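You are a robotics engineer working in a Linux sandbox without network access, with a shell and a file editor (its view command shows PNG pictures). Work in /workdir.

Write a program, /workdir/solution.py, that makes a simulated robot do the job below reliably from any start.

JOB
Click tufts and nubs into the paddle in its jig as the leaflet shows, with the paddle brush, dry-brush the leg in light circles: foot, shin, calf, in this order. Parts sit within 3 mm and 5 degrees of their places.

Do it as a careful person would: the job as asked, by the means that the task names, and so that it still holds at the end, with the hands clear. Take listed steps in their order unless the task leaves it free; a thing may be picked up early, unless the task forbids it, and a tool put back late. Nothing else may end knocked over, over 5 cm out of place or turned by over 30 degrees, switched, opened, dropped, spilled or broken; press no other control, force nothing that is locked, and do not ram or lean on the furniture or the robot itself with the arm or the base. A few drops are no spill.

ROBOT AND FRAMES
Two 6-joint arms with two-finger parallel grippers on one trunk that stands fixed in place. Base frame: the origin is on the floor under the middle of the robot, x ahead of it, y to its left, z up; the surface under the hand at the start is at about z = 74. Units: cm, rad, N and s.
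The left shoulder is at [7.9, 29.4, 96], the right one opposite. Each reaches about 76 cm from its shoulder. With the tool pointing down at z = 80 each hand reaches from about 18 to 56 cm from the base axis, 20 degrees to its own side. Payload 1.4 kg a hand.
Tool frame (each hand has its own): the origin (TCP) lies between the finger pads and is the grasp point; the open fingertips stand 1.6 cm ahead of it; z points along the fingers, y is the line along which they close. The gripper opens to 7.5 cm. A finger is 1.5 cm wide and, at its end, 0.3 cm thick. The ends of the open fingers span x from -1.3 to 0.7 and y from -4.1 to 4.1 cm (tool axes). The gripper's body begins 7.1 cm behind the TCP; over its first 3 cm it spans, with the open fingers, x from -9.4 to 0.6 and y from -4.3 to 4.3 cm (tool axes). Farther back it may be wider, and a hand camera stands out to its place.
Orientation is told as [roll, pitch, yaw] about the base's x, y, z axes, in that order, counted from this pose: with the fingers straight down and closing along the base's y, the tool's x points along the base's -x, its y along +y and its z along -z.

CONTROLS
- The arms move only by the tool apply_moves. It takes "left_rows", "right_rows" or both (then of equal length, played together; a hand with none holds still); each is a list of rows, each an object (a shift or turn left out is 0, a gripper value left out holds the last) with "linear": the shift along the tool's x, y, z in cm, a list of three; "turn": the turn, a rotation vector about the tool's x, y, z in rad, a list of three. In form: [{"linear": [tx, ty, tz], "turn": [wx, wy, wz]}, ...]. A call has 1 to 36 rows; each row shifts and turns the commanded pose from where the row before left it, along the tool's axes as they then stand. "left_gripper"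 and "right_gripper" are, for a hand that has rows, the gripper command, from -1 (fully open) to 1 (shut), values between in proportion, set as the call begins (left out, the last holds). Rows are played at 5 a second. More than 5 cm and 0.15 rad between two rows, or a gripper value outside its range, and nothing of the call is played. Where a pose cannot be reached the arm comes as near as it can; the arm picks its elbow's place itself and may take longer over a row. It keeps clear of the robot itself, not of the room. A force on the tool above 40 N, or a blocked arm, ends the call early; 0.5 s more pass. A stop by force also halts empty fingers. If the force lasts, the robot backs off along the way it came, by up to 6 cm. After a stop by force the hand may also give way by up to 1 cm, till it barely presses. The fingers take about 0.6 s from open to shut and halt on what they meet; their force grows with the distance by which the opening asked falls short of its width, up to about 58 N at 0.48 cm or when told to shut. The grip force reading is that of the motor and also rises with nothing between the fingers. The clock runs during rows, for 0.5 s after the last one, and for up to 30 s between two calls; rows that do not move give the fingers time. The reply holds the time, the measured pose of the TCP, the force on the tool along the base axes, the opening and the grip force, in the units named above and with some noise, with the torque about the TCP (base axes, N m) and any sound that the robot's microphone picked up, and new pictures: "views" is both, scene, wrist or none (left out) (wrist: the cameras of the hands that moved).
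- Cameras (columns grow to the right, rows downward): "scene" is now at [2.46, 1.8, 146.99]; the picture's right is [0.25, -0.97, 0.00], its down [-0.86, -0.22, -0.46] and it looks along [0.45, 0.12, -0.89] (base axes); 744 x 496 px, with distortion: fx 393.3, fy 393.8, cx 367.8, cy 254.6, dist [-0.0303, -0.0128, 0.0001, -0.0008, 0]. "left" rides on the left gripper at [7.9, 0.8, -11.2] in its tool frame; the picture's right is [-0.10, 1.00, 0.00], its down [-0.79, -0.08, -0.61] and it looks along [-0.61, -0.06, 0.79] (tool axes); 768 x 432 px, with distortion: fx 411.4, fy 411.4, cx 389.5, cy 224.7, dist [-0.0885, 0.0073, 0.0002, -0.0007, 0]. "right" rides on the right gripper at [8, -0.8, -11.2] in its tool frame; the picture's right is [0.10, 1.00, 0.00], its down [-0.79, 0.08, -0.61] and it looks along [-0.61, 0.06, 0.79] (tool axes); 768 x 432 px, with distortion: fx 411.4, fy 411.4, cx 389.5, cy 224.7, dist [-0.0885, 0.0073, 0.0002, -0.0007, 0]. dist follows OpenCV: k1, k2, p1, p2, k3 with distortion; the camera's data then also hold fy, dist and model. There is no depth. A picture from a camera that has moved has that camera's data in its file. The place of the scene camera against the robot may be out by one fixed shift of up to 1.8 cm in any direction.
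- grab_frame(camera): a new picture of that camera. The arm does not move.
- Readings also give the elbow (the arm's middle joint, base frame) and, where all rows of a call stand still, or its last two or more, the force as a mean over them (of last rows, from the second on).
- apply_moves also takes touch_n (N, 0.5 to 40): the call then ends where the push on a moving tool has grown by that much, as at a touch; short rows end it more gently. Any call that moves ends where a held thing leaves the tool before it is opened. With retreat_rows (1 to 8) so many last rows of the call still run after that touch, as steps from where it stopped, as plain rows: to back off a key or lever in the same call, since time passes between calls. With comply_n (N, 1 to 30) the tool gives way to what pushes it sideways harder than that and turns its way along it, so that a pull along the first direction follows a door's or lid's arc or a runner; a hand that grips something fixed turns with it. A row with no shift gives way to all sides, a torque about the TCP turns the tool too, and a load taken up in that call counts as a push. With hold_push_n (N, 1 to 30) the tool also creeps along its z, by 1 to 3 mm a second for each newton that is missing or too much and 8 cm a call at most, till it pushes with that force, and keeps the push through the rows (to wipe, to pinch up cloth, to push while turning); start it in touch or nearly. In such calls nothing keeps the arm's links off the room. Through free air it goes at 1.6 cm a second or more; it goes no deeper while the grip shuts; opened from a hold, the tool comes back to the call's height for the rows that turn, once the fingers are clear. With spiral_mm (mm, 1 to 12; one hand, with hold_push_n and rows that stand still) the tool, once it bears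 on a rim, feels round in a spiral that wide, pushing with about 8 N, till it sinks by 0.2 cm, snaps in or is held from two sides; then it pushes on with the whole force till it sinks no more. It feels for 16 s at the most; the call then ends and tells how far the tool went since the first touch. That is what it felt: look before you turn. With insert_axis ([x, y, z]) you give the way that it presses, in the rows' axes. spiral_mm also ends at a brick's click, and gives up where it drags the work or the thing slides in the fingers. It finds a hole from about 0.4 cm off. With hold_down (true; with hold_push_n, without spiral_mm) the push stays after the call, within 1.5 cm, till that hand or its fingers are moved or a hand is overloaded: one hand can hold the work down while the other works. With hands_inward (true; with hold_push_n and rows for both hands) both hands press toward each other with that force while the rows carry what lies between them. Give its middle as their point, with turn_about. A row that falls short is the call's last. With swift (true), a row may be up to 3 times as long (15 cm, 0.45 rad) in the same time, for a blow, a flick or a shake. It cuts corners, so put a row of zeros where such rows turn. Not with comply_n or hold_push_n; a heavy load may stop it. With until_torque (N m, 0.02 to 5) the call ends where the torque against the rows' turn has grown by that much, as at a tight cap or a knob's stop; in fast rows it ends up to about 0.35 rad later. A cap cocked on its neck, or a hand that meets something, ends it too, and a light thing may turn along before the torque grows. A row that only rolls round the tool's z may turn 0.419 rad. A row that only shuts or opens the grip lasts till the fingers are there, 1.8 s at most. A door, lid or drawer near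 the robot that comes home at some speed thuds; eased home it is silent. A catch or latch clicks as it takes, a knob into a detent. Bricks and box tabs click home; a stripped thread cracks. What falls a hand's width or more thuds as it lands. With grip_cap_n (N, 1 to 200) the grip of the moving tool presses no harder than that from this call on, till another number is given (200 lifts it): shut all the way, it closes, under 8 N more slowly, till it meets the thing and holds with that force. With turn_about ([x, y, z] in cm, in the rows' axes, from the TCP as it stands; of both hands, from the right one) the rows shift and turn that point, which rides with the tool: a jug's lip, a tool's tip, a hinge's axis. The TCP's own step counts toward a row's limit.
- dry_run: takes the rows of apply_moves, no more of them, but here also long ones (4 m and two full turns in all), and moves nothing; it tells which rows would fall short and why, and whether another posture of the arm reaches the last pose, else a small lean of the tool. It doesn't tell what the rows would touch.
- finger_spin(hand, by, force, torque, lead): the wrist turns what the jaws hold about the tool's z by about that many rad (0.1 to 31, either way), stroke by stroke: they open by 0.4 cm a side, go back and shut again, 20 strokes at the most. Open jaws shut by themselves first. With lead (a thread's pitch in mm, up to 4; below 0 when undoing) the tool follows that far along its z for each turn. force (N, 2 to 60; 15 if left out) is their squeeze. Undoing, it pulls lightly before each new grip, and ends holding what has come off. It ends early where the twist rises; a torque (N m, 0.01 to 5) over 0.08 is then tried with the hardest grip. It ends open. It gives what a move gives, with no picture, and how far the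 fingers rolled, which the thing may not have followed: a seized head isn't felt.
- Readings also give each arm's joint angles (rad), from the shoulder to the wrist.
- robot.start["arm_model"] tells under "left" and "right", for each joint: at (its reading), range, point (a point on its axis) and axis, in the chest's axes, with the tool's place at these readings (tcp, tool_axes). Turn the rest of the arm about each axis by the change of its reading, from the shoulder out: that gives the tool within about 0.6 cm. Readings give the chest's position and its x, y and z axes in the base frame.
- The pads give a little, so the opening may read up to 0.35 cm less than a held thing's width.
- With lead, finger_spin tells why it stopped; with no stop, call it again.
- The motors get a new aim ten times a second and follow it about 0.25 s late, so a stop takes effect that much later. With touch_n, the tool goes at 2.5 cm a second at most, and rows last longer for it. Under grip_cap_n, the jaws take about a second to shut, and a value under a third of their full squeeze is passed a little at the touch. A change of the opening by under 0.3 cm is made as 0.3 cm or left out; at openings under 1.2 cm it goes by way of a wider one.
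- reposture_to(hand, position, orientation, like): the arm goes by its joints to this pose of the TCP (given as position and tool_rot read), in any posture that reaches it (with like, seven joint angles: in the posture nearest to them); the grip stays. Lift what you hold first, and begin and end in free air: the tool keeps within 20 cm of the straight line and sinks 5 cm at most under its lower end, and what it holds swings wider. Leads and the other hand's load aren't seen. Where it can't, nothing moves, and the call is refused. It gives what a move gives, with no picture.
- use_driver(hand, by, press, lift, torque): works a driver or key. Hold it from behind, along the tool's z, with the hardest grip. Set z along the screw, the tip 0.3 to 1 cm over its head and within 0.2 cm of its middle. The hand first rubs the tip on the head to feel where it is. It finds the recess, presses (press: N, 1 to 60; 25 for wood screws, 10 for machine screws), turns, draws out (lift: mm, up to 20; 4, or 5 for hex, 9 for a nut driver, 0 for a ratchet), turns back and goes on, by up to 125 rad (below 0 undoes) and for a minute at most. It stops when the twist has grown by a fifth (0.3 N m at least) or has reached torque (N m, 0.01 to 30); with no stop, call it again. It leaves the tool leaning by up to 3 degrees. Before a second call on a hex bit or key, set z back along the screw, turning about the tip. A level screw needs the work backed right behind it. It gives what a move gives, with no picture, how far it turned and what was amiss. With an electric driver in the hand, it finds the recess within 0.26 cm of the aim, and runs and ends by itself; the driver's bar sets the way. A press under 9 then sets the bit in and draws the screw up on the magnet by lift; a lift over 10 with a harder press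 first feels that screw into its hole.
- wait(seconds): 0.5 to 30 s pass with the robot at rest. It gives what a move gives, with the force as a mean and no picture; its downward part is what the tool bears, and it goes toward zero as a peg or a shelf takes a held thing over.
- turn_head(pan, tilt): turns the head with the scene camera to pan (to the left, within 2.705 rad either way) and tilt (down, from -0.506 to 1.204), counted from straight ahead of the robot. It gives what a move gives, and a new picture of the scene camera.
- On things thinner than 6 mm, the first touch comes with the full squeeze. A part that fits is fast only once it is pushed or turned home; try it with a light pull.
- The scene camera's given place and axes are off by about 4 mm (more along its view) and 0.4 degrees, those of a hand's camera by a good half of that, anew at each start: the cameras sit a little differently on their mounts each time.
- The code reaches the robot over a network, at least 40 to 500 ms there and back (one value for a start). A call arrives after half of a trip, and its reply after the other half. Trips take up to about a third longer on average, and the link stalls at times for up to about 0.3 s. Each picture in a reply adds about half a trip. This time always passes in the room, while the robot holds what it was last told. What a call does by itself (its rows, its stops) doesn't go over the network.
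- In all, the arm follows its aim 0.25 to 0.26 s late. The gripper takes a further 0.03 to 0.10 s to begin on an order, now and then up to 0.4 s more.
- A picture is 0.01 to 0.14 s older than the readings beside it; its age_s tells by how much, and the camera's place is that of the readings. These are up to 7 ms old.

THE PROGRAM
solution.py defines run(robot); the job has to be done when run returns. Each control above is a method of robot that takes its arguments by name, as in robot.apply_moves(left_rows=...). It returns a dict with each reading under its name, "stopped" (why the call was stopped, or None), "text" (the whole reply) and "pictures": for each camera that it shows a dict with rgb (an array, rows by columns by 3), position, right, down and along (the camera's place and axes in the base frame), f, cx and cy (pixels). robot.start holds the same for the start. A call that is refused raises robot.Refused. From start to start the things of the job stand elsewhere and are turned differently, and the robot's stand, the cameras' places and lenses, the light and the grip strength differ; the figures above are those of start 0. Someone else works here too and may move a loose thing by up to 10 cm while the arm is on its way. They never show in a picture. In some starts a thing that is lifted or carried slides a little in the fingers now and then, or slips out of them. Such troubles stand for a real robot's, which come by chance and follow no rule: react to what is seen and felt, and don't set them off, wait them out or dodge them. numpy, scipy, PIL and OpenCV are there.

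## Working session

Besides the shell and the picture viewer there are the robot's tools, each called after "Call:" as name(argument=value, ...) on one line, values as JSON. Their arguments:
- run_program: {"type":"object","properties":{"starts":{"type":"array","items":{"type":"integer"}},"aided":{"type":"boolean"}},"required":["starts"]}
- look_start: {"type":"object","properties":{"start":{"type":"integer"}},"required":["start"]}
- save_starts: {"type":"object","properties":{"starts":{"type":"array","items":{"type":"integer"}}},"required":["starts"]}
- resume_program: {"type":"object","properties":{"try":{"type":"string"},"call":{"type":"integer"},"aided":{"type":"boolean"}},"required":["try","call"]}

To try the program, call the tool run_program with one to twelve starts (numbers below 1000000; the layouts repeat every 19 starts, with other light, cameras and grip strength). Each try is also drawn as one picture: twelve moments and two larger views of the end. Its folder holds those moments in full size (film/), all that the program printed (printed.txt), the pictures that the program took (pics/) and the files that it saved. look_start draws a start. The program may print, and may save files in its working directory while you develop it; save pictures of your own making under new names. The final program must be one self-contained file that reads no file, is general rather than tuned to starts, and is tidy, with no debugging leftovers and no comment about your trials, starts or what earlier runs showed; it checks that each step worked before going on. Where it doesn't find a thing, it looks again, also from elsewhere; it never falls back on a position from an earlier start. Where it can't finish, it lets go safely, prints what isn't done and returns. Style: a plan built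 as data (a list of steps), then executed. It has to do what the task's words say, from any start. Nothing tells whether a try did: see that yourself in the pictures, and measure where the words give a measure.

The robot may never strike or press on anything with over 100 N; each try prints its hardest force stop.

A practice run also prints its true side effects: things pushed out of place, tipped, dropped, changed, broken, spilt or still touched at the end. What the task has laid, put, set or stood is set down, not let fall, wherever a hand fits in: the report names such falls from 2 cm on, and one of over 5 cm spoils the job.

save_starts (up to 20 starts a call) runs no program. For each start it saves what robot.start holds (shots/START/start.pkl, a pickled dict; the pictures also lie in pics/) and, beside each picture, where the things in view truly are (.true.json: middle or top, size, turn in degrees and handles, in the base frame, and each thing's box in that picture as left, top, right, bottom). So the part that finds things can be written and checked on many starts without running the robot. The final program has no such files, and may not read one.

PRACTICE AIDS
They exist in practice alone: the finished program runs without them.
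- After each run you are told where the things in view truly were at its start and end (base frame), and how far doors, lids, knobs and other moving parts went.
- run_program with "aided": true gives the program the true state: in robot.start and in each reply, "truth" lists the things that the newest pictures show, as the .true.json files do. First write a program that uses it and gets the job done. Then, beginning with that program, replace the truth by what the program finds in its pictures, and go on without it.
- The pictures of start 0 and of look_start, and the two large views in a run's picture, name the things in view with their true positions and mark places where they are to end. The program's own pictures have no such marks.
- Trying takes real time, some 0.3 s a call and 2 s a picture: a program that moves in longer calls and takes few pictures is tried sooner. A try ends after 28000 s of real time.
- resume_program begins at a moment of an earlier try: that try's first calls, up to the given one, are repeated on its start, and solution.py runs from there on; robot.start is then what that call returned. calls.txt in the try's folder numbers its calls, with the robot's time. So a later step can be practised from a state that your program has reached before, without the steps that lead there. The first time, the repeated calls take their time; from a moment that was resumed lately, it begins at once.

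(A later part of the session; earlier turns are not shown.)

```bash
cd /workdir; ls; ls dev; wc -l dev/p*.py
```

```text
dev
dev_016
old
pics
runs
shots
solution.py
start0
v
an10.py
an11.py
an12.py
an13.py
an14.py
an15.py
an16.py
an17.py
an18.py
an19.py
an2.py
an3.py
an4.py
an5.py
an6.py
an7.py
an8.py
an9.py
ba.py
build.sh
col.py
dbg.py
e1.py
e10.py
e2.py
e3.py
e4.py
e5.py
e6.py
e7.py
e8.py
e9.py
ed.py
ins.py
j.pkl
j2.pkl
jl.py
k.py
k1.pkl
k2.pkl
legviews.pkl
lib0.py
mock.py
n.py
o.sh
p1_geometry.py
p2_vision.py
p3_arm.py
p4_bench.py
p5_assembly.py
p6_brush.py
p7_leg.py
p8_mishaps.py
p9_plan.py
plot.py
r0.py
rb.py
reach.py
refine.py
replay.py
s.py
sheet.py
t1.py
t10.py
t11.py
t12.py
t13.py
t14.py
t15.py
t16.py
t17.py
t18.py
t19.py
t2.py
t20.py
t21.py
t22.py
t23.py
t24.py
t3.py
t4.py
t5.py
t6.py
t7.py
t8.py
t9.py
views.pkl
z_debug.py
  206 dev/p1_geometry.py
  151 dev/p2_vision.py
  220 dev/p3_arm.py
  236 dev/p4_bench.py
  255 dev/p5_assembly.py
  150 dev/p6_brush.py
  108 dev/p7_leg.py
  265 dev/p8_mishaps.py
   40 dev/p9_plan.py
   17 dev/plot.py
 1648 total
```

```bash
cd /workdir; cat dev/p1_geometry.py dev/p2_vision.py
```

```text
"""Assemble the paddle brush in its jig, dry-brush the practice leg, put the brush back.

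The arms' readings are off by degrees, so every fine move is guided by a hand camera:
outlines of a small 3D model are fitted to the picture. Lengths are in cm. The working
frame is the board's: origin under the middle of the jig, x toward the paddle's tip,
z the height above the floor.
"""
from collections import namedtuple
from contextlib import suppress
from itertools import product

import cv2
import numpy as np
from scipy.optimize import linear_sum_assignment
from scipy.spatial.transform import Rotation


class Failed(Exception):
    """A step could not be done."""


# ---------------------------------------------------------------- poses

UP = np.array([0.0, 0.0, 1.0])
TOOL_DOWN = np.diag([-1.0, 1.0, -1.0])
norm = np.linalg.norm


def rot(vector):
    return cv2.Rodrigues(np.array(vector, float))[0]


def rotvec(matrix):
    return Rotation.from_matrix(matrix).as_rotvec()


def pose(place=(0, 0, 0), axes=np.eye(3)):
    out = np.eye(4)
    out[:3, :3], out[:3, 3] = axes, place
    return out


def inverse(frame):
    return pose(-frame[:3, :3].T @ frame[:3, 3], frame[:3, :3].T)


def apply(frame, points):
    return np.asarray(points, float) @ frame[:3, :3].T + frame[:3, 3]


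def moved(frame, change):
    """The frame shifted by change[:3] and turned about its own origin by change[3:]."""
    return pose(frame[:3, 3] + change[:3], rot(change[3:]) @ frame[:3, :3])


def gap(start, goal):
    """The change with which moved() takes start to goal."""
    return np.r_[goal[:3, 3] - start[:3, 3], rotvec(goal[:3, :3] @ start[:3, :3].T)]


def raised(frame, height):
    return pose(UP * height) @ frame


def tool_axes(heading, tilt):
    """Fingers closing level, pointing down and leaning by tilt toward the heading."""
    return rot(UP * heading) @ rot([0, -tilt, 0]) @ TOOL_DOWN


def heading_of(vector):
    return float(np.arctan2(vector[1], vector[0]))


def angle_between(a, b):
    return float(np.arctan2(norm(np.cross(a, b)), np.dot(a, b)))


# ---------------------------------------------------------------- the things' shapes

TABLE_Z, BOARD_Z, PLATE_Z = 74.0, 75.4, 76.6  # tops of the table, of the board, of rack and jig
FACE_Z, SKIN_Z = 78.2, 79.17                  # tops of the paddle and of the leg
PEG = 0.7                                     # length of a part's peg
HEIGHT = {"nub": 2.6, "pale": 3.3, "dark": 3.3}
WIDTH = {"nub": 1.4, "pale": 1.8, "dark": 1.8}
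HOLES = {
    "middle far": (2.2, 0), "middle": (0, 0), "middle near": (-2.2, 0), "tip": (4.93, 0),
    "first left": (3.55, 1.84), "first right": (3.55, -1.84),
    "second left": (1.29, 2.53), "second right": (1.29, -2.53),
    "third left": (-1.12, 2.49), "third right": (-1.12, -2.49),
    "fourth left": (-3.32, 1.71), "fourth right": (-3.32, -1.71),
}
LEAFLET = (   # which part goes where, in the leaflet's order
    [("nub", hole) for hole in ("middle far", "middle", "middle near")] + [("pale", "tip")]
    + [("dark", f"{pair} {side}") for pair in ("first", "third") for side in ("right", "left")]
    + [("pale", f"{pair} {side}") for pair in ("second", "fourth") for side in ("right", "left")])
SOCKETS = [(x, y) for x in (-14.3, -6.8, 0.7) for y in (-11.5, -17.0, -22.5, -28.0)]
IN_JIG = pose((0, 0, FACE_Z))                 # the paddle's frame lies on its face
COLOUR = {
    "wood": (215, 175, 115), "hole": (35, 25, 22), "plate": (115, 115, 113),
    "shade": (55, 57, 58), "board": (170, 190, 205), "brass": (165, 120, 35),
    "pale": (195, 175, 120), "dark": (60, 40, 35), "nub": (30, 125, 115), "finger": (45, 43, 40),
    "cord": (215, 190, 140), "card": (235, 230, 215), "skin": (165, 100, 65),
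}

# A convex piece: its corner points, its colour and how far its outline is trusted.
Solid = namedtuple("Solid", "name points colour trust")


def ring(x, y, z, rx, ry=None, count=28):
    turn = np.arange(count) * 2 * np.pi / count
    return np.c_[x + rx * np.cos(turn), y + (ry or rx) * np.sin(turn), np.full(count, z)]


def rounded(x0, x1, y0, y1, z, radius):
    """Points round a rectangle with rounded corners, also along its sides."""
    xs, ys = np.linspace(x0 + radius, x1 - radius, 16), np.linspace(y0 + radius, y1 - radius, 16)
    corners = [ring(x, y, z, radius, count=16) for x in xs[[0, -1]] for y in ys[[0, -1]]]
    sides = [(x, y, z) for x in xs for y in (y0, y1)] + [(x, y, z) for x in (x0, x1) for y in ys]
    return np.vstack(corners + [sides])


def box(*spans):
    return np.array(list(product(*spans)), float)


def turned(*profile):
    return np.vstack([ring(0, 0, z, radius) for z, radius in profile])


def placed(solids, frame, name=None):
    return [s._replace(points=apply(frame, s.points), name=s.name if name is None else name) for s in solids]


def masking(solids):
    return [s._replace(trust=0) for s in solids]


def tuft_solids(kind):
    return [Solid("peg", turned((0, 0.42), (0.1, 0.5), (PEG, 0.5)), "brass", 1),
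            Solid("ferrule", turned((PEG, 0.73), (1.4, 0.73)), "brass", 1),
            Solid("head", turned((1.4, 0.69), (3.25, 0.93)), kind, 0.4)]


PART = {   # a part's frame lies on the end of its peg
    "pale": tuft_solids("pale"), "dark": tuft_solids("dark"),
    "nub": [Solid("peg", turned((0, 0.42), (0.1, 0.5), (PEG, 0.5)), "nub", 1),
            Solid("head", turned((PEG, 0.69), (2.12, 0.69), (2.35, 0.54), (2.52, 0.37)), "nub", 1)],
}
RACK, JIG, REST = (-16.78, 3.2, -30.75, -8.82), (-6.78, 7.18, -4.97, 4.97), (-19.85, -18.35, -2.25, 2.25)
PLANK = Solid("plank", box((-22.4, 8.5), (-33.4, 50.5), [BOARD_Z]), "board", 0)
BOARD = (
    [Solid("rack side", np.vstack([rounded(*RACK, z, 0.8) for z in (BOARD_Z, PLATE_Z - 0.1)]), "shade", 0),
     Solid("jig side", np.vstack([rounded(*JIG, z, 0.2) for z in (BOARD_Z, PLATE_Z - 0.1)]), "shade", 0),
     Solid("rest", np.vstack([rounded(*REST, z, 0.15) for z in (BOARD_Z, PLATE_Z - 0.05)]), "shade", 0.3),
     Solid("rack", rounded(*RACK, PLATE_Z - 0.12, 0.8), "plate", 0.4),
     Solid("jig", rounded(*JIG, PLATE_Z - 0.06, 0.2), "plate", 0.4)]
    + [Solid("socket", ring(x, y, PLATE_Z, 0.68), "shade", 0.7) for x, y in SOCKETS]
    + [Solid("pin", turned((PLATE_Z, 0.37), (77.44, 0.37)) + (x, y, 0), "brass", 0.7)
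       for x in (-4.09, 4.09) for y in (-3.52, 3.52)])


def handle_piece(x0, x1, proud):
    """A length of the handle; bare wood has a rounded end, the cord stands proud of it."""
    return np.vstack([rounded(x0 + inset * (not proud), x1, inset - 1.2 - proud, 1.2 + proud - inset, z, 0.4)
                      for z, inset in ((proud, 0.3), (-0.35, 0), (-1.25, 0), (-1.6 - proud, 0.3))])


def slab(*circles):
    """A flat piece of the leg, with a rounded edge, round some circles (x, y, radius)."""
    return np.vstack([ring(x, y, z, radius - inset, count=36) for x, y, radius in circles
                      for z, inset in ((-2.77, 0), (-1.6, 0.12), (-0.5, 0.71), (0, 1.8))])


PADDLE = (
    [Solid("handle", handle_piece(-20.15, -5, 0), "wood", 0.3), Solid("cord", handle_piece(-17.7, -8.6, 0.08), "cord", 0.2),
     Solid("paddle", np.vstack([ring(0.2, 0, z, 6.06 - inset, 3.96 - inset, 64)
                                for z, inset in ((0, 0.23), (-0.25, 0), (-1.3, 0), (-1.6, 0.3))]), "wood", 0.5)]
    + [Solid("hole", ring(x, y, 0, 0.64), "hole", 1) for x, y in HOLES.values()])
LEG = [   # the leg's frame lies over the middle of its card, level with the skin
    Solid("card", np.vstack([rounded(-10, 10, -20, 20, z, 0.1) for z in (-3.77, -2.77)]), "card", 0.5),
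    Solid("foot", slab((-4.43, -16.01, 2.85), (7.09, -17.27, 1.85), (-2.88, -13.4, 3.3)), "skin", 1),
    Solid("shin", slab((-0.59, 5.05, 6.05), (-3.25, -12.77, 3.09)), "skin", 1),
    Solid("calf", slab((-0.6, 13.54, 5.77), (-0.59, 5.05, 6.05)), "skin", 1)]
PATCHES = {"foot": (-0.7, -15.6, 0), "shin": (-1.9, -3.8, 0), "calf": (-0.7, 9.6, 0)}


def finger_solids(opening):
    """The gripper in its tool frame, from cross sections (z, back x, front x, thickness)."""
    sections = [(1.5, -0.57, 0.62, 0.28), (-1.41, -2.81, 0.68, 0.75), (-5.4, -5.6, 0.9, 2.7), (-9, -8, 0.9, 2.7)]
    solids = []
    for side in (-1, 1):
        for name, pieces, trust in (("fingertip", sections[:2], 1), ("finger", sections[1:], 0)):
            points = [(x, side * (opening / 2 + y), z) for z, back, front, thick in pieces
                      for x in (back, front) for y in (0, thick)]
            solids.append(Solid(name, np.array(points), "finger", trust))
    return solids + [Solid("body", box((-9, 1.2), (-4, 4), (-6.6, -9)), "finger", 0)]


def hand_points(opening):
    """Points all over the fingers, the gripper's body and its camera, with a little to spare."""
    pieces = [s.points - (s.points < 0) * (0.35, 0, 0) for s in finger_solids(opening)[:4]]
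    pieces += [box((-9.9, 1.2), (-4.8, 4.8), (-6.6, -11)), box((5.5, 10.5), (-3.4, 3.4), (-9.5, -13.5))]
    shares = np.linspace(0, 0.5, 7)[:, None, None, None]
    return np.vstack([(piece + shares * (piece[:, None] - piece)).reshape(-1, 3) for piece in pieces])


# ---------------------------------------------------------------- fitting outlines to pictures

CHANNELS = np.array([[0.25, 0.25, 0.25], [0.7, 0, -0.7], [0.45, -0.9, 0.45]], np.float32)
EDGE = 3.0    # the slope of colour, per pixel, from which an edge counts

# Samples of a model's visible outlines, with the change of colour expected across each.
Outline = namedtuple("Outline", "points pixels normals contrast trust owner")
# A fitted pose, the share of the outline that was found, that share by name, the count of samples.
Fit = namedtuple("Fit", "frame support by_name samples")


class View:
    """A picture with its distortion taken out."""

    def __init__(self, picture):
        self.focal = np.array([picture["f"], picture.get("fy", picture["f"])])
        self.centre = np.array([picture["cx"], picture["cy"]])
        matrix = np.array([[self.focal[0], 0, self.centre[0]], [0, self.focal[1], self.centre[1]], [0, 0, 1]])
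        self.rgb = cv2.undistort(np.ascontiguousarray(picture["rgb"], np.uint8), matrix,
                                 np.array(picture.get("dist", np.zeros(5)), float))
        self.size = np.array(self.rgb.shape[1::-1])
        axes = np.array([picture["right"], picture["down"], picture["along"]], float).T
        self.frame = pose(picture["position"], Rotation.from_matrix(axes).as_matrix())
        self.colours = cv2.GaussianBlur(cv2.transform(self.rgb.astype(np.float32), CHANNELS), (0, 0), 0.9)

    def project(self, points):
        return points[..., :2] / points[..., 2:] * self.focal + self.centre

    def rays(self, pixels):
        flat = (np.asarray(pixels, float) - self.centre) / self.focal
        return np.concatenate([flat, np.ones(flat.shape[:-1] + (1,))], -1)

    def inside(self, pixels, margin=5):
        return np.all((pixels >= margin) & (pixels < self.size - margin), -1)

    def sample(self, pixels):
        return cv2.remap(self.colours, pixels.astype(np.float32), None, cv2.INTER_LINEAR,
                         borderMode=cv2.BORDER_REPLICATE)

    def paint(self, solids):
        """Paints solids (camera frame, hindmost first): who owns each pixel, and their hulls."""
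        owners = np.full(self.rgb.shape[:2], len(solids), np.uint8)
        hulls = {}
        for index, solid in enumerate(solids):
            points = solid.points[solid.points[:, 2] > 1.5]
            if len(points) < 3:
                continue
            pixels = self.project(points)
            if np.any(pixels.max(0) < 0) or np.any(pixels.min(0) > self.size):
                continue
            hull = cv2.convexHull(pixels.astype(np.float32), returnPoints=False)[:, 0]
            cv2.fillConvexPoly(owners, np.round(pixels[hull] * 8).astype(np.int32), index, shift=3)
            hulls[index] = points[np.r_[hull, hull[0]]]
        return owners, hulls

    def outline(self, solids, spacing, backdrop):
        owners, hulls = self.paint(solids)
        rows = [np.zeros((0, 6))]
        for index, corners in hulls.items():
            if not solids[index].trust:
                continue
            pixels = self.project(corners)
            sides = np.diff(pixels, axis=0)
            lengths = norm(sides, axis=1) + 1e-9
            along = np.r_[0, np.cumsum(lengths)]
            at = np.arange(0.5, along[-1], spacing / solids[index].trust ** 0.5)
            side = np.searchsorted(along, at) - 1
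            share = ((at - along[side]) / lengths[side])[:, None]
            near, far = (1 - share) / corners[side, 2:], share / corners[side + 1, 2:]
            points = (near * corners[side] + far * corners[side + 1]) / (near + far)
            normals = sides[side, ::-1] * (1, -1) / lengths[side, None]
            rows.append(np.c_[points, normals, np.full(len(at), index)])
        rows = np.vstack(rows)
        rows = rows[self.inside(self.project(rows[:, :3]))]
        points, normals, owner = rows[:, :3], rows[:, 3:5], rows[:, 5].astype(int)
        pixels = self.project(points)
        inner, outer, beyond = (owners[tuple(np.round(pixels + normals * step).astype(int).T[::-1])]
                                for step in (-2, 2, 4))
        colours = np.array([COLOUR[s.colour] for s in solids] + [COLOUR[backdrop]]) @ CHANNELS.T
        contrast = colours[outer] - colours[owner]
        strength = norm(contrast, axis=1)
        keep = (inner == owner) & (strength > 25)
        for other in (outer, beyond):
            keep &= (other < owner) | (other == len(solids))
        trust = np.array([s.trust for s in solids])[owner]
        return Outline(points[keep], pixels[keep], normals[keep],
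                       contrast[keep] / strength[keep, None], trust[keep], owner[keep])

    def best_shift(self, outline, reach):
        """The shift in the picture that lays the outline on most edges."""
        pick = slice(None, None, 1 + len(outline.pixels) // 250)
        steps = np.arange(-reach, reach + 1, 3.0)
        shifts = np.stack(np.meshgrid(steps, steps), -1).reshape(-1, 2)
        at, across = outline.pixels[pick, None] + shifts, 2.5 * outline.normals[pick, None]
        change = np.einsum("nsc,nc->ns", self.sample(at + across) - self.sample(at - across), outline.contrast[pick])
        score = outline.trust[pick] @ np.clip(change, -10, 35)
        return shifts[np.argmax(score * (1 - 0.1 * (norm(shifts, axis=1) / reach) ** 2))]

    def edges(self, outline, reach, shift=0):
        """The best edge on each sample's normal, and whether it is a clear one."""
        steps = np.arange(-reach - 2, reach + 3.0)
        start = outline.pixels + shift
        profile = np.einsum("nsc,nc->ns", self.sample(start[:, None] + outline.normals[:, None] * steps[:, None]),
                            outline.contrast)
        slope = (profile[:, 2:] - profile[:, :-2]) / 2
        before, here, after = slope[:, :-2], slope[:, 1:-1], slope[:, 2:]
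        merit = np.where((here >= before) & (here > after), here, 0) / (1 + (steps[2:-2] / reach) ** 2)
        best = np.arange(len(start)), merit.argmax(1)
        bend = np.minimum(before[best] - 2 * here[best] + after[best], -1e-3)
        offset = steps[2:-2][best[1]] + np.clip(0.5 * (before[best] - after[best]) / bend, -1, 1)
        return start + outline.normals * offset[:, None], (merit[best] > 0) & (here[best] > EDGE)

    def fit(self, solids, guess, freedom, reach=0, behind=(), front=(), spacing=4.0, backdrop="board"):
        """Fits a rigid model's pose (camera frame). The columns of freedom are the changes of
        the guess to be expected; behind and front are other solids, in the camera frame."""
        amounts = np.zeros(freedom.shape[1])
        frame = guess
        for stage, width in enumerate((7, 5, 3, 2)):
            scene = masking(behind) + placed(solids, frame) + masking(front)
            outline = self.outline(scene, spacing, backdrop)
            if len(outline.pixels) < 8:
                return Fit(guess, 0.0, {}, 0)
            shift = self.best_shift(outline, reach) if reach and stage == 0 else 0
            targets, clear = self.edges(outline, width, shift)
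            own = apply(inverse(frame), outline.points)
            for scale in (50.0, width / 2, width / 3, width / 3)[min(stage, 1):]:
                points = apply(frame, own)
                misses = np.sum((targets - self.project(points)) * outline.normals, 1)
                sideways = outline.normals * self.focal / points[:, 2:]
                pull = np.c_[sideways, -np.sum(sideways * points[:, :2], 1) / points[:, 2]]
                slopes = np.c_[pull, np.cross(points - frame[:3, 3], pull)] @ freedom
                weighted = slopes.T * (clear * outline.trust / (1 + (misses / scale) ** 2))
                amounts += np.linalg.solve(weighted @ slopes + np.eye(len(amounts)), weighted @ misses - amounts)
                frame = moved(guess, freedom @ amounts)
        found = clear & (np.abs(misses) < 1.5)
        names = [scene[index].name for index in outline.owner]
        by_name = {name: found[[other == name for other in names]].mean() for name in set(names)}
        return Fit(frame, float(np.average(found, weights=outline.trust)), by_name, len(found))


def leeway(shift, turn, axes=np.eye(3), lever=(0, 0, 0)):
    """Freedom for View.fit: shifts along and turns about the axes; lever leads from the
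    turns' pivot to the model's origin."""
    turns = axes * turn
    return np.block([[axes * shift, np.cross(turns.T, lever).T], [np.zeros((3, 3)), turns]])


def far_first(solids, eye):
    return sorted(solids, key=lambda s: -norm(s.points.mean(0) - eye))
```

```bash
cd /workdir; cat dev/p3_arm.py dev/p4_bench.py
```

```text
# ---------------------------------------------------------------- the arms

JOINTS = [0, 1, 3, 4, 5, 6]           # the third reading belongs to no joint
FINGERTIP = np.array([0, 0, 1.55])
WIDE, EMPTY = 7.5, 0.6                # the widest opening, and one that holds nothing
TRAIL = np.array([2.5, 4.5, 2, 9.5, 0, 0]) / 1000    # how far each joint stays behind its command
GIVE = 0.01 / np.array([270, 270, 270, 28, 20, 20])  # how far each joint gives, rad per N cm


class Link:
    """The robot's controls and its newest readings."""

    def __init__(self, robot):
        self.robot, self.reply = robot, robot.start
        self.clicks = 0                 # parts heard to snap in, less those heard to pop out

    def __call__(self, control, **arguments):
        try:
            self.reply = {**self.reply, **getattr(self.robot, control)(**arguments)}
        except self.robot.Refused as refusal:
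            raise Failed(f"{control} was refused: {refusal}") from None
        self.clicks += self.reply["text"].count("snap") - self.reply["text"].count("pop")
        return self.reply

    def view(self, camera):
        if camera not in self.reply["pictures"]:
            self("grab_frame", camera=camera)
        return View(self.reply["pictures"][camera])


class Arm:
    """One arm. Goals are true poses in the board's frame; moves are queued, then played."""

    def __init__(self, link, side):
        self.link, self.side = link, side
        model, chest = link.reply["arm_model"][side], np.array(link.reply["chest position"], float)
        self.zero, self.limits, pivots, axes = (np.array(model[key], float)[JOINTS]
                                                for key in ("at", "range", "point", "axis"))
        self.pivots, self.axes = pivots + chest, axes / norm(axes, axis=1, keepdims=True)
        self.zero_tool = pose(model["tcp"] + chest, Rotation.from_matrix(np.array(model["tool_axes"]).T).as_matrix())
        self.base = pose()              # the robot's base, seen from the board
        self.offsets = np.zeros(6)      # what the true joint angles have beyond their readings
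        self.doubt = np.diag(np.r_[0.02, 0.012, 0.012, 0.07, 0.07, 0.07, 1.5, 1.5, 1.0] ** 2)
        self.slack = np.zeros(6)        # what the last picture showed beyond base and offsets
        self.joints = self.aim = self.solve(self.read, self.zero)[0]    # as read and as commanded
        self.trail = np.zeros(6)
        self.command, self.rows = self.read, []
        self.eye = inverse(self.read) @ link.view(side).frame
        self.seen_from = None           # where the tool was when it last saw the board

    # ---- readings

    def reading(self, name):
        return np.array(self.link.reply[f"{self.side}_{name}"], float)

    @property
    def read(self):
        axes = Rotation.from_euler("xyz", self.reading("tool_rot")).as_matrix() @ TOOL_DOWN
        return pose(self.reading("position"), axes)

    @property
    def opening(self):
        return float(self.reading("opening"))

    @property
    def push(self):
        """The upward force on the tool, with the joints' friction in it."""
        return self.reading("ft_force")[2]

    @property
    def frame(self):
        return self.bent((0, 0, 0))

    def bent(self, wrist):
        """The tool's pose if the wrist's joints are off by so much more."""
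        return moved(self.base @ self.forward(self.joints + self.offsets + (0, 0, 0, *wrist))[0], self.slack)

    @property
    def camera(self):
        return self.frame @ self.eye

    @property
    def fingers(self):
        return placed(finger_solids(self.opening), self.frame)

    def bearing(self, place):
        """The heading from the shoulder to a place."""
        return heading_of(np.asarray(place)[:2] - apply(self.base, self.pivots[0])[:2])

    # ---- kinematics

    def forward(self, joints):
        """The tool's pose and Jacobian in the base frame."""
        chain, pivots, axes = pose(), [], []
        for pivot, axis, angle in zip(self.pivots, self.axes, joints - self.zero):
            pivots.append(apply(chain, pivot))
            axes.append(chain[:3, :3] @ axis)
            turn = chain[:3, :3] @ rot(axis * angle)
            chain = pose(pivots[-1] - turn @ pivot, turn)
        tool = chain @ self.zero_tool
        return tool, np.hstack([np.cross(axes, tool[:3, 3] - pivots), axes]).T

    def solve(self, tool, joints, offsets=0.0, margin=0.0):
        """The joint readings that come nearest to a pose in the base frame, and what they lack
        to it. They keep a margin from their limits, and more from a straight elbow."""
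        weights = np.array([1, 1, 1, 8, 8, 8])
        low, high = self.limits[:, 0] + margin, self.limits[:, 1] - margin
        low[2] += margin and margin + 0.38
        for _ in range(30):
            reached, jacobian = self.forward(joints + offsets)
            miss, jacobian = gap(reached, tool) * weights, jacobian * weights[:, None]
            for _ in range(2):
                step = np.linalg.solve(jacobian.T @ jacobian + 0.3 * np.eye(6), jacobian.T @ miss)
                jacobian = jacobian * np.where(step > 0, joints < high, joints > low)
            if norm(step) < 1e-4:
                break
            joints = np.clip(joints + step * min(1, 0.3 / np.abs(step).max()), low, high)
        return joints, miss / weights

    def joints_for(self, goal, margin=0.04):
        return self.solve(inverse(self.base) @ moved(goal, -self.slack), self.aim, self.offsets, margin)

    def reaches(self, goal):
        """Whether the joints have room to spare there, as they are read and as they truly stand,
        and the wrist keeps clear of the trunk."""
        joints, lack = self.joints_for(goal, 0.16)
        truly = pose(self.forward(joints)[0][:3, 3], self.base[:3, :3].T @ goal[:3, :3])
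        ahead, aside, _ = apply(truly, (0, 0, -24))
        return (norm(lack) < 0.01 and np.hypot(ahead, max(0, abs(aside) - 8)) > 19
                and norm(self.solve(truly, joints, margin=0.08)[1]) < 0.01)

    def correct(self, seen):
        """Kalman update of the joint offsets and of the base's place from a seen tool pose."""
        change, base = np.zeros(9), self.base
        for _ in range(3):
            tool, jacobian = self.forward(self.joints + self.offsets + change[:6])
            slopes = np.hstack([np.kron(np.eye(2), base[:3, :3]) @ jacobian, np.eye(6, 3)])
            noise = np.diag(np.repeat([0.15, 0.008], 3) ** 2)
            gain = self.doubt @ slopes.T @ np.linalg.inv(slopes @ self.doubt @ slopes.T + noise)
            change = gain @ (gap(pose(change[6:]) @ base @ tool, seen) + slopes @ change)
        self.offsets, self.base = self.offsets + change[:6], pose(change[6:]) @ base
        self.doubt += np.diag(np.repeat([0.001, 0.006, 0.01], 3) ** 2) - gain @ slopes @ self.doubt
        self.slack = gap(self.base @ self.forward(self.joints + self.offsets)[0], seen)
        self.seen_from = seen[:3, 3]

    # ---- moves

    def queue(self, end, pace=1.0):
        """Rows to a commanded pose, as straight as the arm can go; pace is the share of full speed."""
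        start, change = self.command, gap(self.command, end)
        count = max(1, int(np.ceil(max(norm(change[:3]) / 4.5, norm(change[3:]) / 0.135) / pace)))
        for share in np.arange(1, count + 1) / count:
            self.step_to(self.solve(moved(start, change * share), self.aim, margin=0.03)[0])
        return self

    def step_to(self, joints):
        self.trail, self.aim = np.clip(self.trail + joints - self.aim, -TRAIL, TRAIL), joints
        size = 9
        while size > 1:
            step = gap(pose(), inverse(self.command) @ self.forward(joints)[0])
            size = max(1, norm(step[:3]) / 4.95, norm(step[3:]) / 0.149)
            self.command = self.command @ moved(pose(), step / size)
            self.rows.append({"linear": (step[:3] / size).tolist(), "turn": (step[3:] / size).tolist()})

    def pause(self, rows=1):
        self.rows += [{"linear": [0, 0, 0]}] * rows
        return self

    def to(self, goal, pace=1.0):
        joints, lack = self.joints_for(goal)
        if norm(lack[:3]) > 1:
            raise Failed(f"the place is out of the {self.side} arm's reach")
        return self.queue(self.forward(joints)[0], pace)

    def shift(self, way, pace=0.4):
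        return self.queue(pose(way @ self.base[:3, :3]) @ self.command, pace)

    def rise(self, height, pace=0.4):
        return self.shift(UP * height, pace)

    def strain(self, force, point=(0, 0, 0)):
        """How far the joints give when a point of the tool exerts a force."""
        tool, jacobian = self.forward(self.joints + self.offsets)
        force = force @ self.base[:3, :3]
        return GIVE * (np.r_[force, np.cross(tool[:3, :3] @ point, force)] @ jacobian)

    def press(self, force, pace=0.15):
        """Adds a force to what the tool exerts on something that stays where it is."""
        return self.queue(self.forward(self.aim + self.strain(force))[0], pace)

    def nudge(self, goal, point=FINGERTIP, pace=0.15):
        """Changes the command by what a point of the tool lacks to its place at the goal, and by
        the play of the joints that turn back for it. Small turns only unsettle the arm."""
        way, turn = self.miss(goal, point) @ self.base[:3, :3], gap(self.frame, goal)[3:] @ self.base[:3, :3]
        way[:2] -= np.clip(0.2 * way[:2], -0.04, 0.04)
        axes = rot(turn * (norm(turn) > 0.04)) @ self.command[:3, :3]
        end = pose(apply(self.command, point) + way - axes @ point, axes)
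        change = self.solve(end, self.aim, margin=0.03)[0] - self.aim
        change += (TRAIL * np.sign(change) - self.trail) * np.minimum(1, np.abs(change) / (0.001 + TRAIL / 2))
        return self.queue(self.forward(self.aim + change)[0], pace).pause()

    def play(self, opening=None, **options):
        """Plays the queued rows and sets the opening as they begin."""
        rows, self.rows = self.rows or self.pause().rows, []
        if opening is not None:
            options[self.side + "_gripper"] = float(np.clip(1 - 2 * opening / WIDE, -1, 1))
        for first in range(0, len(rows), 36):
            reply = self.link("apply_moves", **{self.side + "_rows": rows[first:first + 36]}, **options)
            self.joints = self.solve(self.read, self.reading("joint angles")[JOINTS])[0]
            if reply["stopped"] or "out of reach" in reply["text"]:
                self.command, self.aim = self.read, self.joints
                break
        if reply["stopped"]:
            raise Failed(reply["stopped"].split(";")[0])

    def miss(self, goal, point=FINGERTIP):
        """From where a point of the tool is to where it would be at the goal."""
        return apply(goal, point) - apply(self.frame, point)


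# ---------------------------------------------------------------- where everything is

WRIST_BENDS = sorted(product((0, -0.11, 0.11), repeat=3), key=norm)[1:]


class Thing:
    """Something loose. It rides with its holder (an arm or the paddle), if it has one."""

    def __init__(self, kind, frame):
        self.kind, self.holder, self.offset = kind, None, frame
        self.astray = False             # whether it has to be looked for before it is used

    @property
    def frame(self):
        return self.holder.frame @ self.offset if self.holder else self.offset

    def put(self, frame, holder=None):
        self.holder, self.offset = holder, inverse(holder.frame) @ frame if holder else frame

    def lose(self):
        self.put(self.frame)
        self.astray = True


def level(shift, turn):
    """Shifts and turns, as for leeway(), of something that slides on a level surface."""
    return np.array([shift, shift, 0]), turn * UP


class Bench:
    """What is known of the robot and the things, kept up to date from pictures."""

    def __init__(self, robot):
        self.link = Link(robot)
        self.left, self.right = self.arms = Arm(self.link, "left"), Arm(self.link, "right")
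        self.paddle = Thing("paddle", IN_JIG)
        self.parts, self.leg = [], None
        self.filled = {}                # hole name: the part that was clicked into it
        self.grip = None                # how the brush is held
        self.view = self.viewer = None  # the newest hand picture and the arm that took it
        self.base = pose()              # the robot's base, seen from the board, by the head camera

    def other(self, arm):
        return self.right if arm is self.left else self.left

    @property
    def in_jig(self):
        return not self.paddle.holder and not self.paddle.astray

    def part_solids(self, parts, eye):
        solids = []
        for part in sorted(parts, key=lambda p: -norm(p.frame[:3, 3] - eye)):
            pieces = PART[part.kind] if part.holder in self.arms or part.astray else PART[part.kind][1:]
            solids += far_first(placed(pieces, part.frame, part), eye)
        return solids

    def fit(self, solids, origin, freedom, reach=0, behind=(), front=(), **options):
        """Fits solids to the newest hand picture. All is in the board's frame, the result too:
        where the frame origin goes with them. freedom is the arguments of leeway()."""
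        camera = self.viewer.camera
        back = inverse(camera)
        fit = self.view.fit(placed(solids, inverse(origin)), back @ origin,
                            np.kron(np.eye(2), back[:3, :3]) @ leeway(*freedom), reach,
                            placed(behind, back), placed(front, back), **options)
        return fit._replace(frame=camera @ fit.frame)

    def brush_solids(self, eye):
        fitted = self.part_solids([p for p in self.parts if p.holder is self.paddle], eye)
        if apply(inverse(self.paddle.frame), eye)[2] > 0:
            return placed(PADDLE, self.paddle.frame) + fitted
        return fitted + placed([s for s in PADDLE if s.name != "hole"], self.paddle.frame)

    def layers(self):
        """The solids of the board, of the paddle if it lies there, and of the viewing hand."""
        arm = self.viewer
        eye = arm.camera[:3, 3]
        loose, held = (self.part_solids([p for p in self.parts if p.holder is holder], eye) for holder in (None, arm))
        brush, hand = self.brush_solids(eye), arm.fingers + held
        return (BOARD + loose, brush, hand) if self.in_jig else (BOARD + loose, [], brush + hand)

    def look(self, arm):
        """Finds from a new picture where the hand truly is, and how the paddle lies in its jig."""
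        self.view, self.viewer = self.link.view(arm.side), arm
        known = int(arm.seen_from is not None and norm(arm.frame[:3, 3] - arm.seen_from) < 40)
        found = (any(self.find_hand(reaches) for reaches in [(15,)] * known + [(60, 9), (120, 21, 9)])
                 or any(self.find_hand((54, 12), wrist) for wrist in WRIST_BENDS * (not known)))
        if not self.in_jig:
            return found
        if not found:
            before = self.paddle.frame
            for turn in (0, 0.06, -0.06, 0.13, -0.13):
                self.paddle.put(IN_JIG @ pose(axes=rot(UP * turn)))
                if self.find_hand((60, 9)):
                    break
            else:
                self.paddle.put(before)
                return False
        if norm(arm.frame[:2, 3]) < 12:
            board, paddle, hand = self.layers()
            on_board = self.fit(board, IN_JIG, level(0.2, 0.015), 6, front=paddle + hand)
            on_paddle = self.fit(paddle, self.paddle.frame, level(0.2, 0.015), 6, board, hand)
            if min(on_board.support, on_paddle.support) > 0.45:
                self.paddle.put(IN_JIG @ inverse(on_board.frame) @ on_paddle.frame)
                self.find_hand((6,))
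        return True

    def find_hand(self, reaches, wrist=(0, 0, 0)):
        arm = self.viewer
        board, paddle, hand = self.layers()
        tool = arm.frame
        shown = tool @ inverse(arm.bent(wrist))
        for reach in reaches:
            fit = self.fit(placed(board + paddle, shown), tool, (1, 0.05), reach, front=hand)
            shown = fit.frame @ inverse(tool) @ shown
        found = fit.support > 0.5 and fit.samples > 90
        if found:
            arm.correct(inverse(shown) @ tool)
        return found

    def fit_part(self, part, freedom, reach=0):
        """Fits one part, turning it about its head, to the newest hand picture."""
        arm = self.viewer
        eye = arm.camera[:3, 3]
        solids = self.part_solids(self.parts, eye)
        mine = [index for index, solid in enumerate(solids) if solid.name is part]
        behind = BOARD + placed(PADDLE, self.paddle.frame) + solids[:mine[0]] + arm.fingers
        return self.fit(solids[mine[0]:mine[-1] + 1], part.frame, freedom, reach, behind, solids[mine[-1] + 1:],
                        spacing=2.0)


def park(bench, arm):
    """Takes the hand up and out to its own side."""
    side = np.sign(arm.pivots[0, 1])
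    spot = pose(arm.pivots[0] + (21, 15 * side, 6), tool_axes(0.6 * side, 0.1))
    if norm(gap(arm.command, spot)) > 1:
        arm.rise(np.clip(spot[2, 3] - 4 - arm.command[2, 3], 0, 6), 0.7).queue(spot).play()


def clear_hands(bench):
    for arm in bench.arms:
        park(bench, arm)


def search_from_above(view, camera, sketch, height):
    """The level pose at which a sketch (solids, lowest first) best matches the picture."""
    pitch = 0.5
    low, high = sketch[0].points.min(0)[:2], sketch[0].points.max(0)[:2]
    pattern = np.zeros((*np.round((high - low) / pitch).astype(int), 3), np.float32)
    for solid in sketch:
        corners = np.round((solid.points[:, :2] - low)[:, ::-1] / pitch * 8).astype(np.int32)
        cv2.fillConvexPoly(pattern, cv2.convexHull(corners), (CHANNELS @ COLOUR[solid.colour]).tolist(), shift=3)
    middle = camera[:3, 3] + camera[:3, 2] * (height - camera[2, 3]) / camera[2, 2]
    steps = np.arange(-70, 70, pitch)
    grid = np.stack(np.meshgrid(steps, steps, [height], indexing="ij"), -1)[:, :, 0]
    found = []
    for turn in np.arange(-0.8, 0.81, 0.05):
        frame = pose((*middle[:2], 0), rot(UP * turn))
        points = apply(inverse(camera) @ frame, grid)
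        points[..., 2] = np.maximum(points[..., 2], 1)
        match = cv2.matchTemplate(view.sample(view.project(points)), pattern, cv2.TM_CCOEFF_NORMED)
        row, column = np.unravel_index(match.argmax(), match.shape)
        found.append((match.max(), frame @ pose((steps[row] - low[0], steps[column] - low[1], 0))))
    return max(found, key=lambda entry: entry[0])[1]


def board_in(view):
    """The board's pose in the head camera's frame, or None."""
    model = BOARD + masking(placed(PADDLE, IN_JIG))
    sketch = [Solid("board", rounded(-21, 8, -32, 7, BOARD_Z, 0.1), "board", 0)] + model
    frame = inverse(view.frame) @ search_from_above(view, view.frame, sketch, PLATE_Z)
    freedom = leeway(1.5, np.array([0.004, 0.004, 0.05]), frame[:3, :3], -frame[:3, 2] * PLATE_Z)
    for reach in (12, 3):
        fit = view.fit(model, frame, freedom, reach, spacing=2.0)
        frame = fit.frame
    return frame if min(fit.support, fit.by_name.get("rack", 0)) > 0.6 else None


def leg_in(view, board):
    """The leg's pose in the board's frame, from the head camera's picture, or None."""
    sketch = [Solid("board", rounded(-12, 12, -22, 22, 0, 0.1), "board", 0)] + LEG
    frame = board @ raised(search_from_above(view, inverse(board), sketch, SKIN_Z - 1.5), SKIN_Z)
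    for reach in (6, 3):
        fit = view.fit(LEG, frame, leeway(*level(1, 0.05), frame[:3, :3]), reach, spacing=2.0)
        frame = fit.frame
    return inverse(board) @ frame if fit.support > 0.6 else None


def overviews(bench):
    """With the hands parked, yields head pictures that show the board, and its pose in each."""
    clear_hands(bench)
    pan, tilt = bench.link.robot.start["head pan, tilt"]
    for aside, down in ((0, 0), (0.3, -0.1), (-0.3, -0.1), (0.7, -0.2), (-0.7, -0.2), (0, -0.4), (0, 0)):
        bench.link("turn_head", pan=float(pan + aside), tilt=float(min(tilt + down, 1.2)))
        view = bench.link.view("scene")
        board = board_in(view)
        if board is not None:
            seen = view.frame @ board @ IN_JIG
            base = IN_JIG @ inverse(pose(seen[:3, 3], rot(UP * heading_of(seen[:3, 0]))))
            for arm in bench.arms:
                arm.base = base @ inverse(bench.base) @ arm.base
            bench.base = base
            yield view, board
    raise Failed("the head camera doesn't find what it looks for")


def tone(colour):
    return np.log(np.asarray(colour, np.float32) + 15)


def unlike(change):
    """The size of a change of tone; mere brightness counts for less."""
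    return norm(change - 0.6 * change.mean(-1, keepdims=True), axis=-1)


def tone_at(view, back, points):
    """The middling tone at some points of the board's frame."""
    pixels = np.clip(view.project(apply(back, points)), 0, view.size - 1)
    return tone(np.median(view.rgb[tuple(np.round(pixels).astype(int).T[::-1])], axis=0))


def find_board(bench):
    """Finds the board and what stands in the rack, and where each hand camera truly sits."""
    for arm in bench.arms:
        fit = bench.link.view(arm.side).fit(finger_solids(arm.opening), inverse(arm.eye), leeway(0.17, 0.001), 12,
                                            backdrop="plate")
        if fit.support > 0.5:
            arm.eye = inverse(fit.frame)
    view, board = next(overviews(bench))
    kinds = [kind for kind, _ in LEAFLET]
    tones = [tone_at(view, board, ring(x, y, PLATE_Z + 1.6, 0.25)) - tone_at(view, board, ring(x, y, PLATE_Z, 2.2))
             + tone(COLOUR["plate"]) for x, y in SOCKETS]
    costs = [[unlike(seen - tone(COLOUR[kind])) for kind in kinds] for seen in tones]
    bench.parts = [Thing(kinds[column], pose((*SOCKETS[row], PLATE_Z - PEG)))
                   for row, column in zip(*linear_sum_assignment(costs))]
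```

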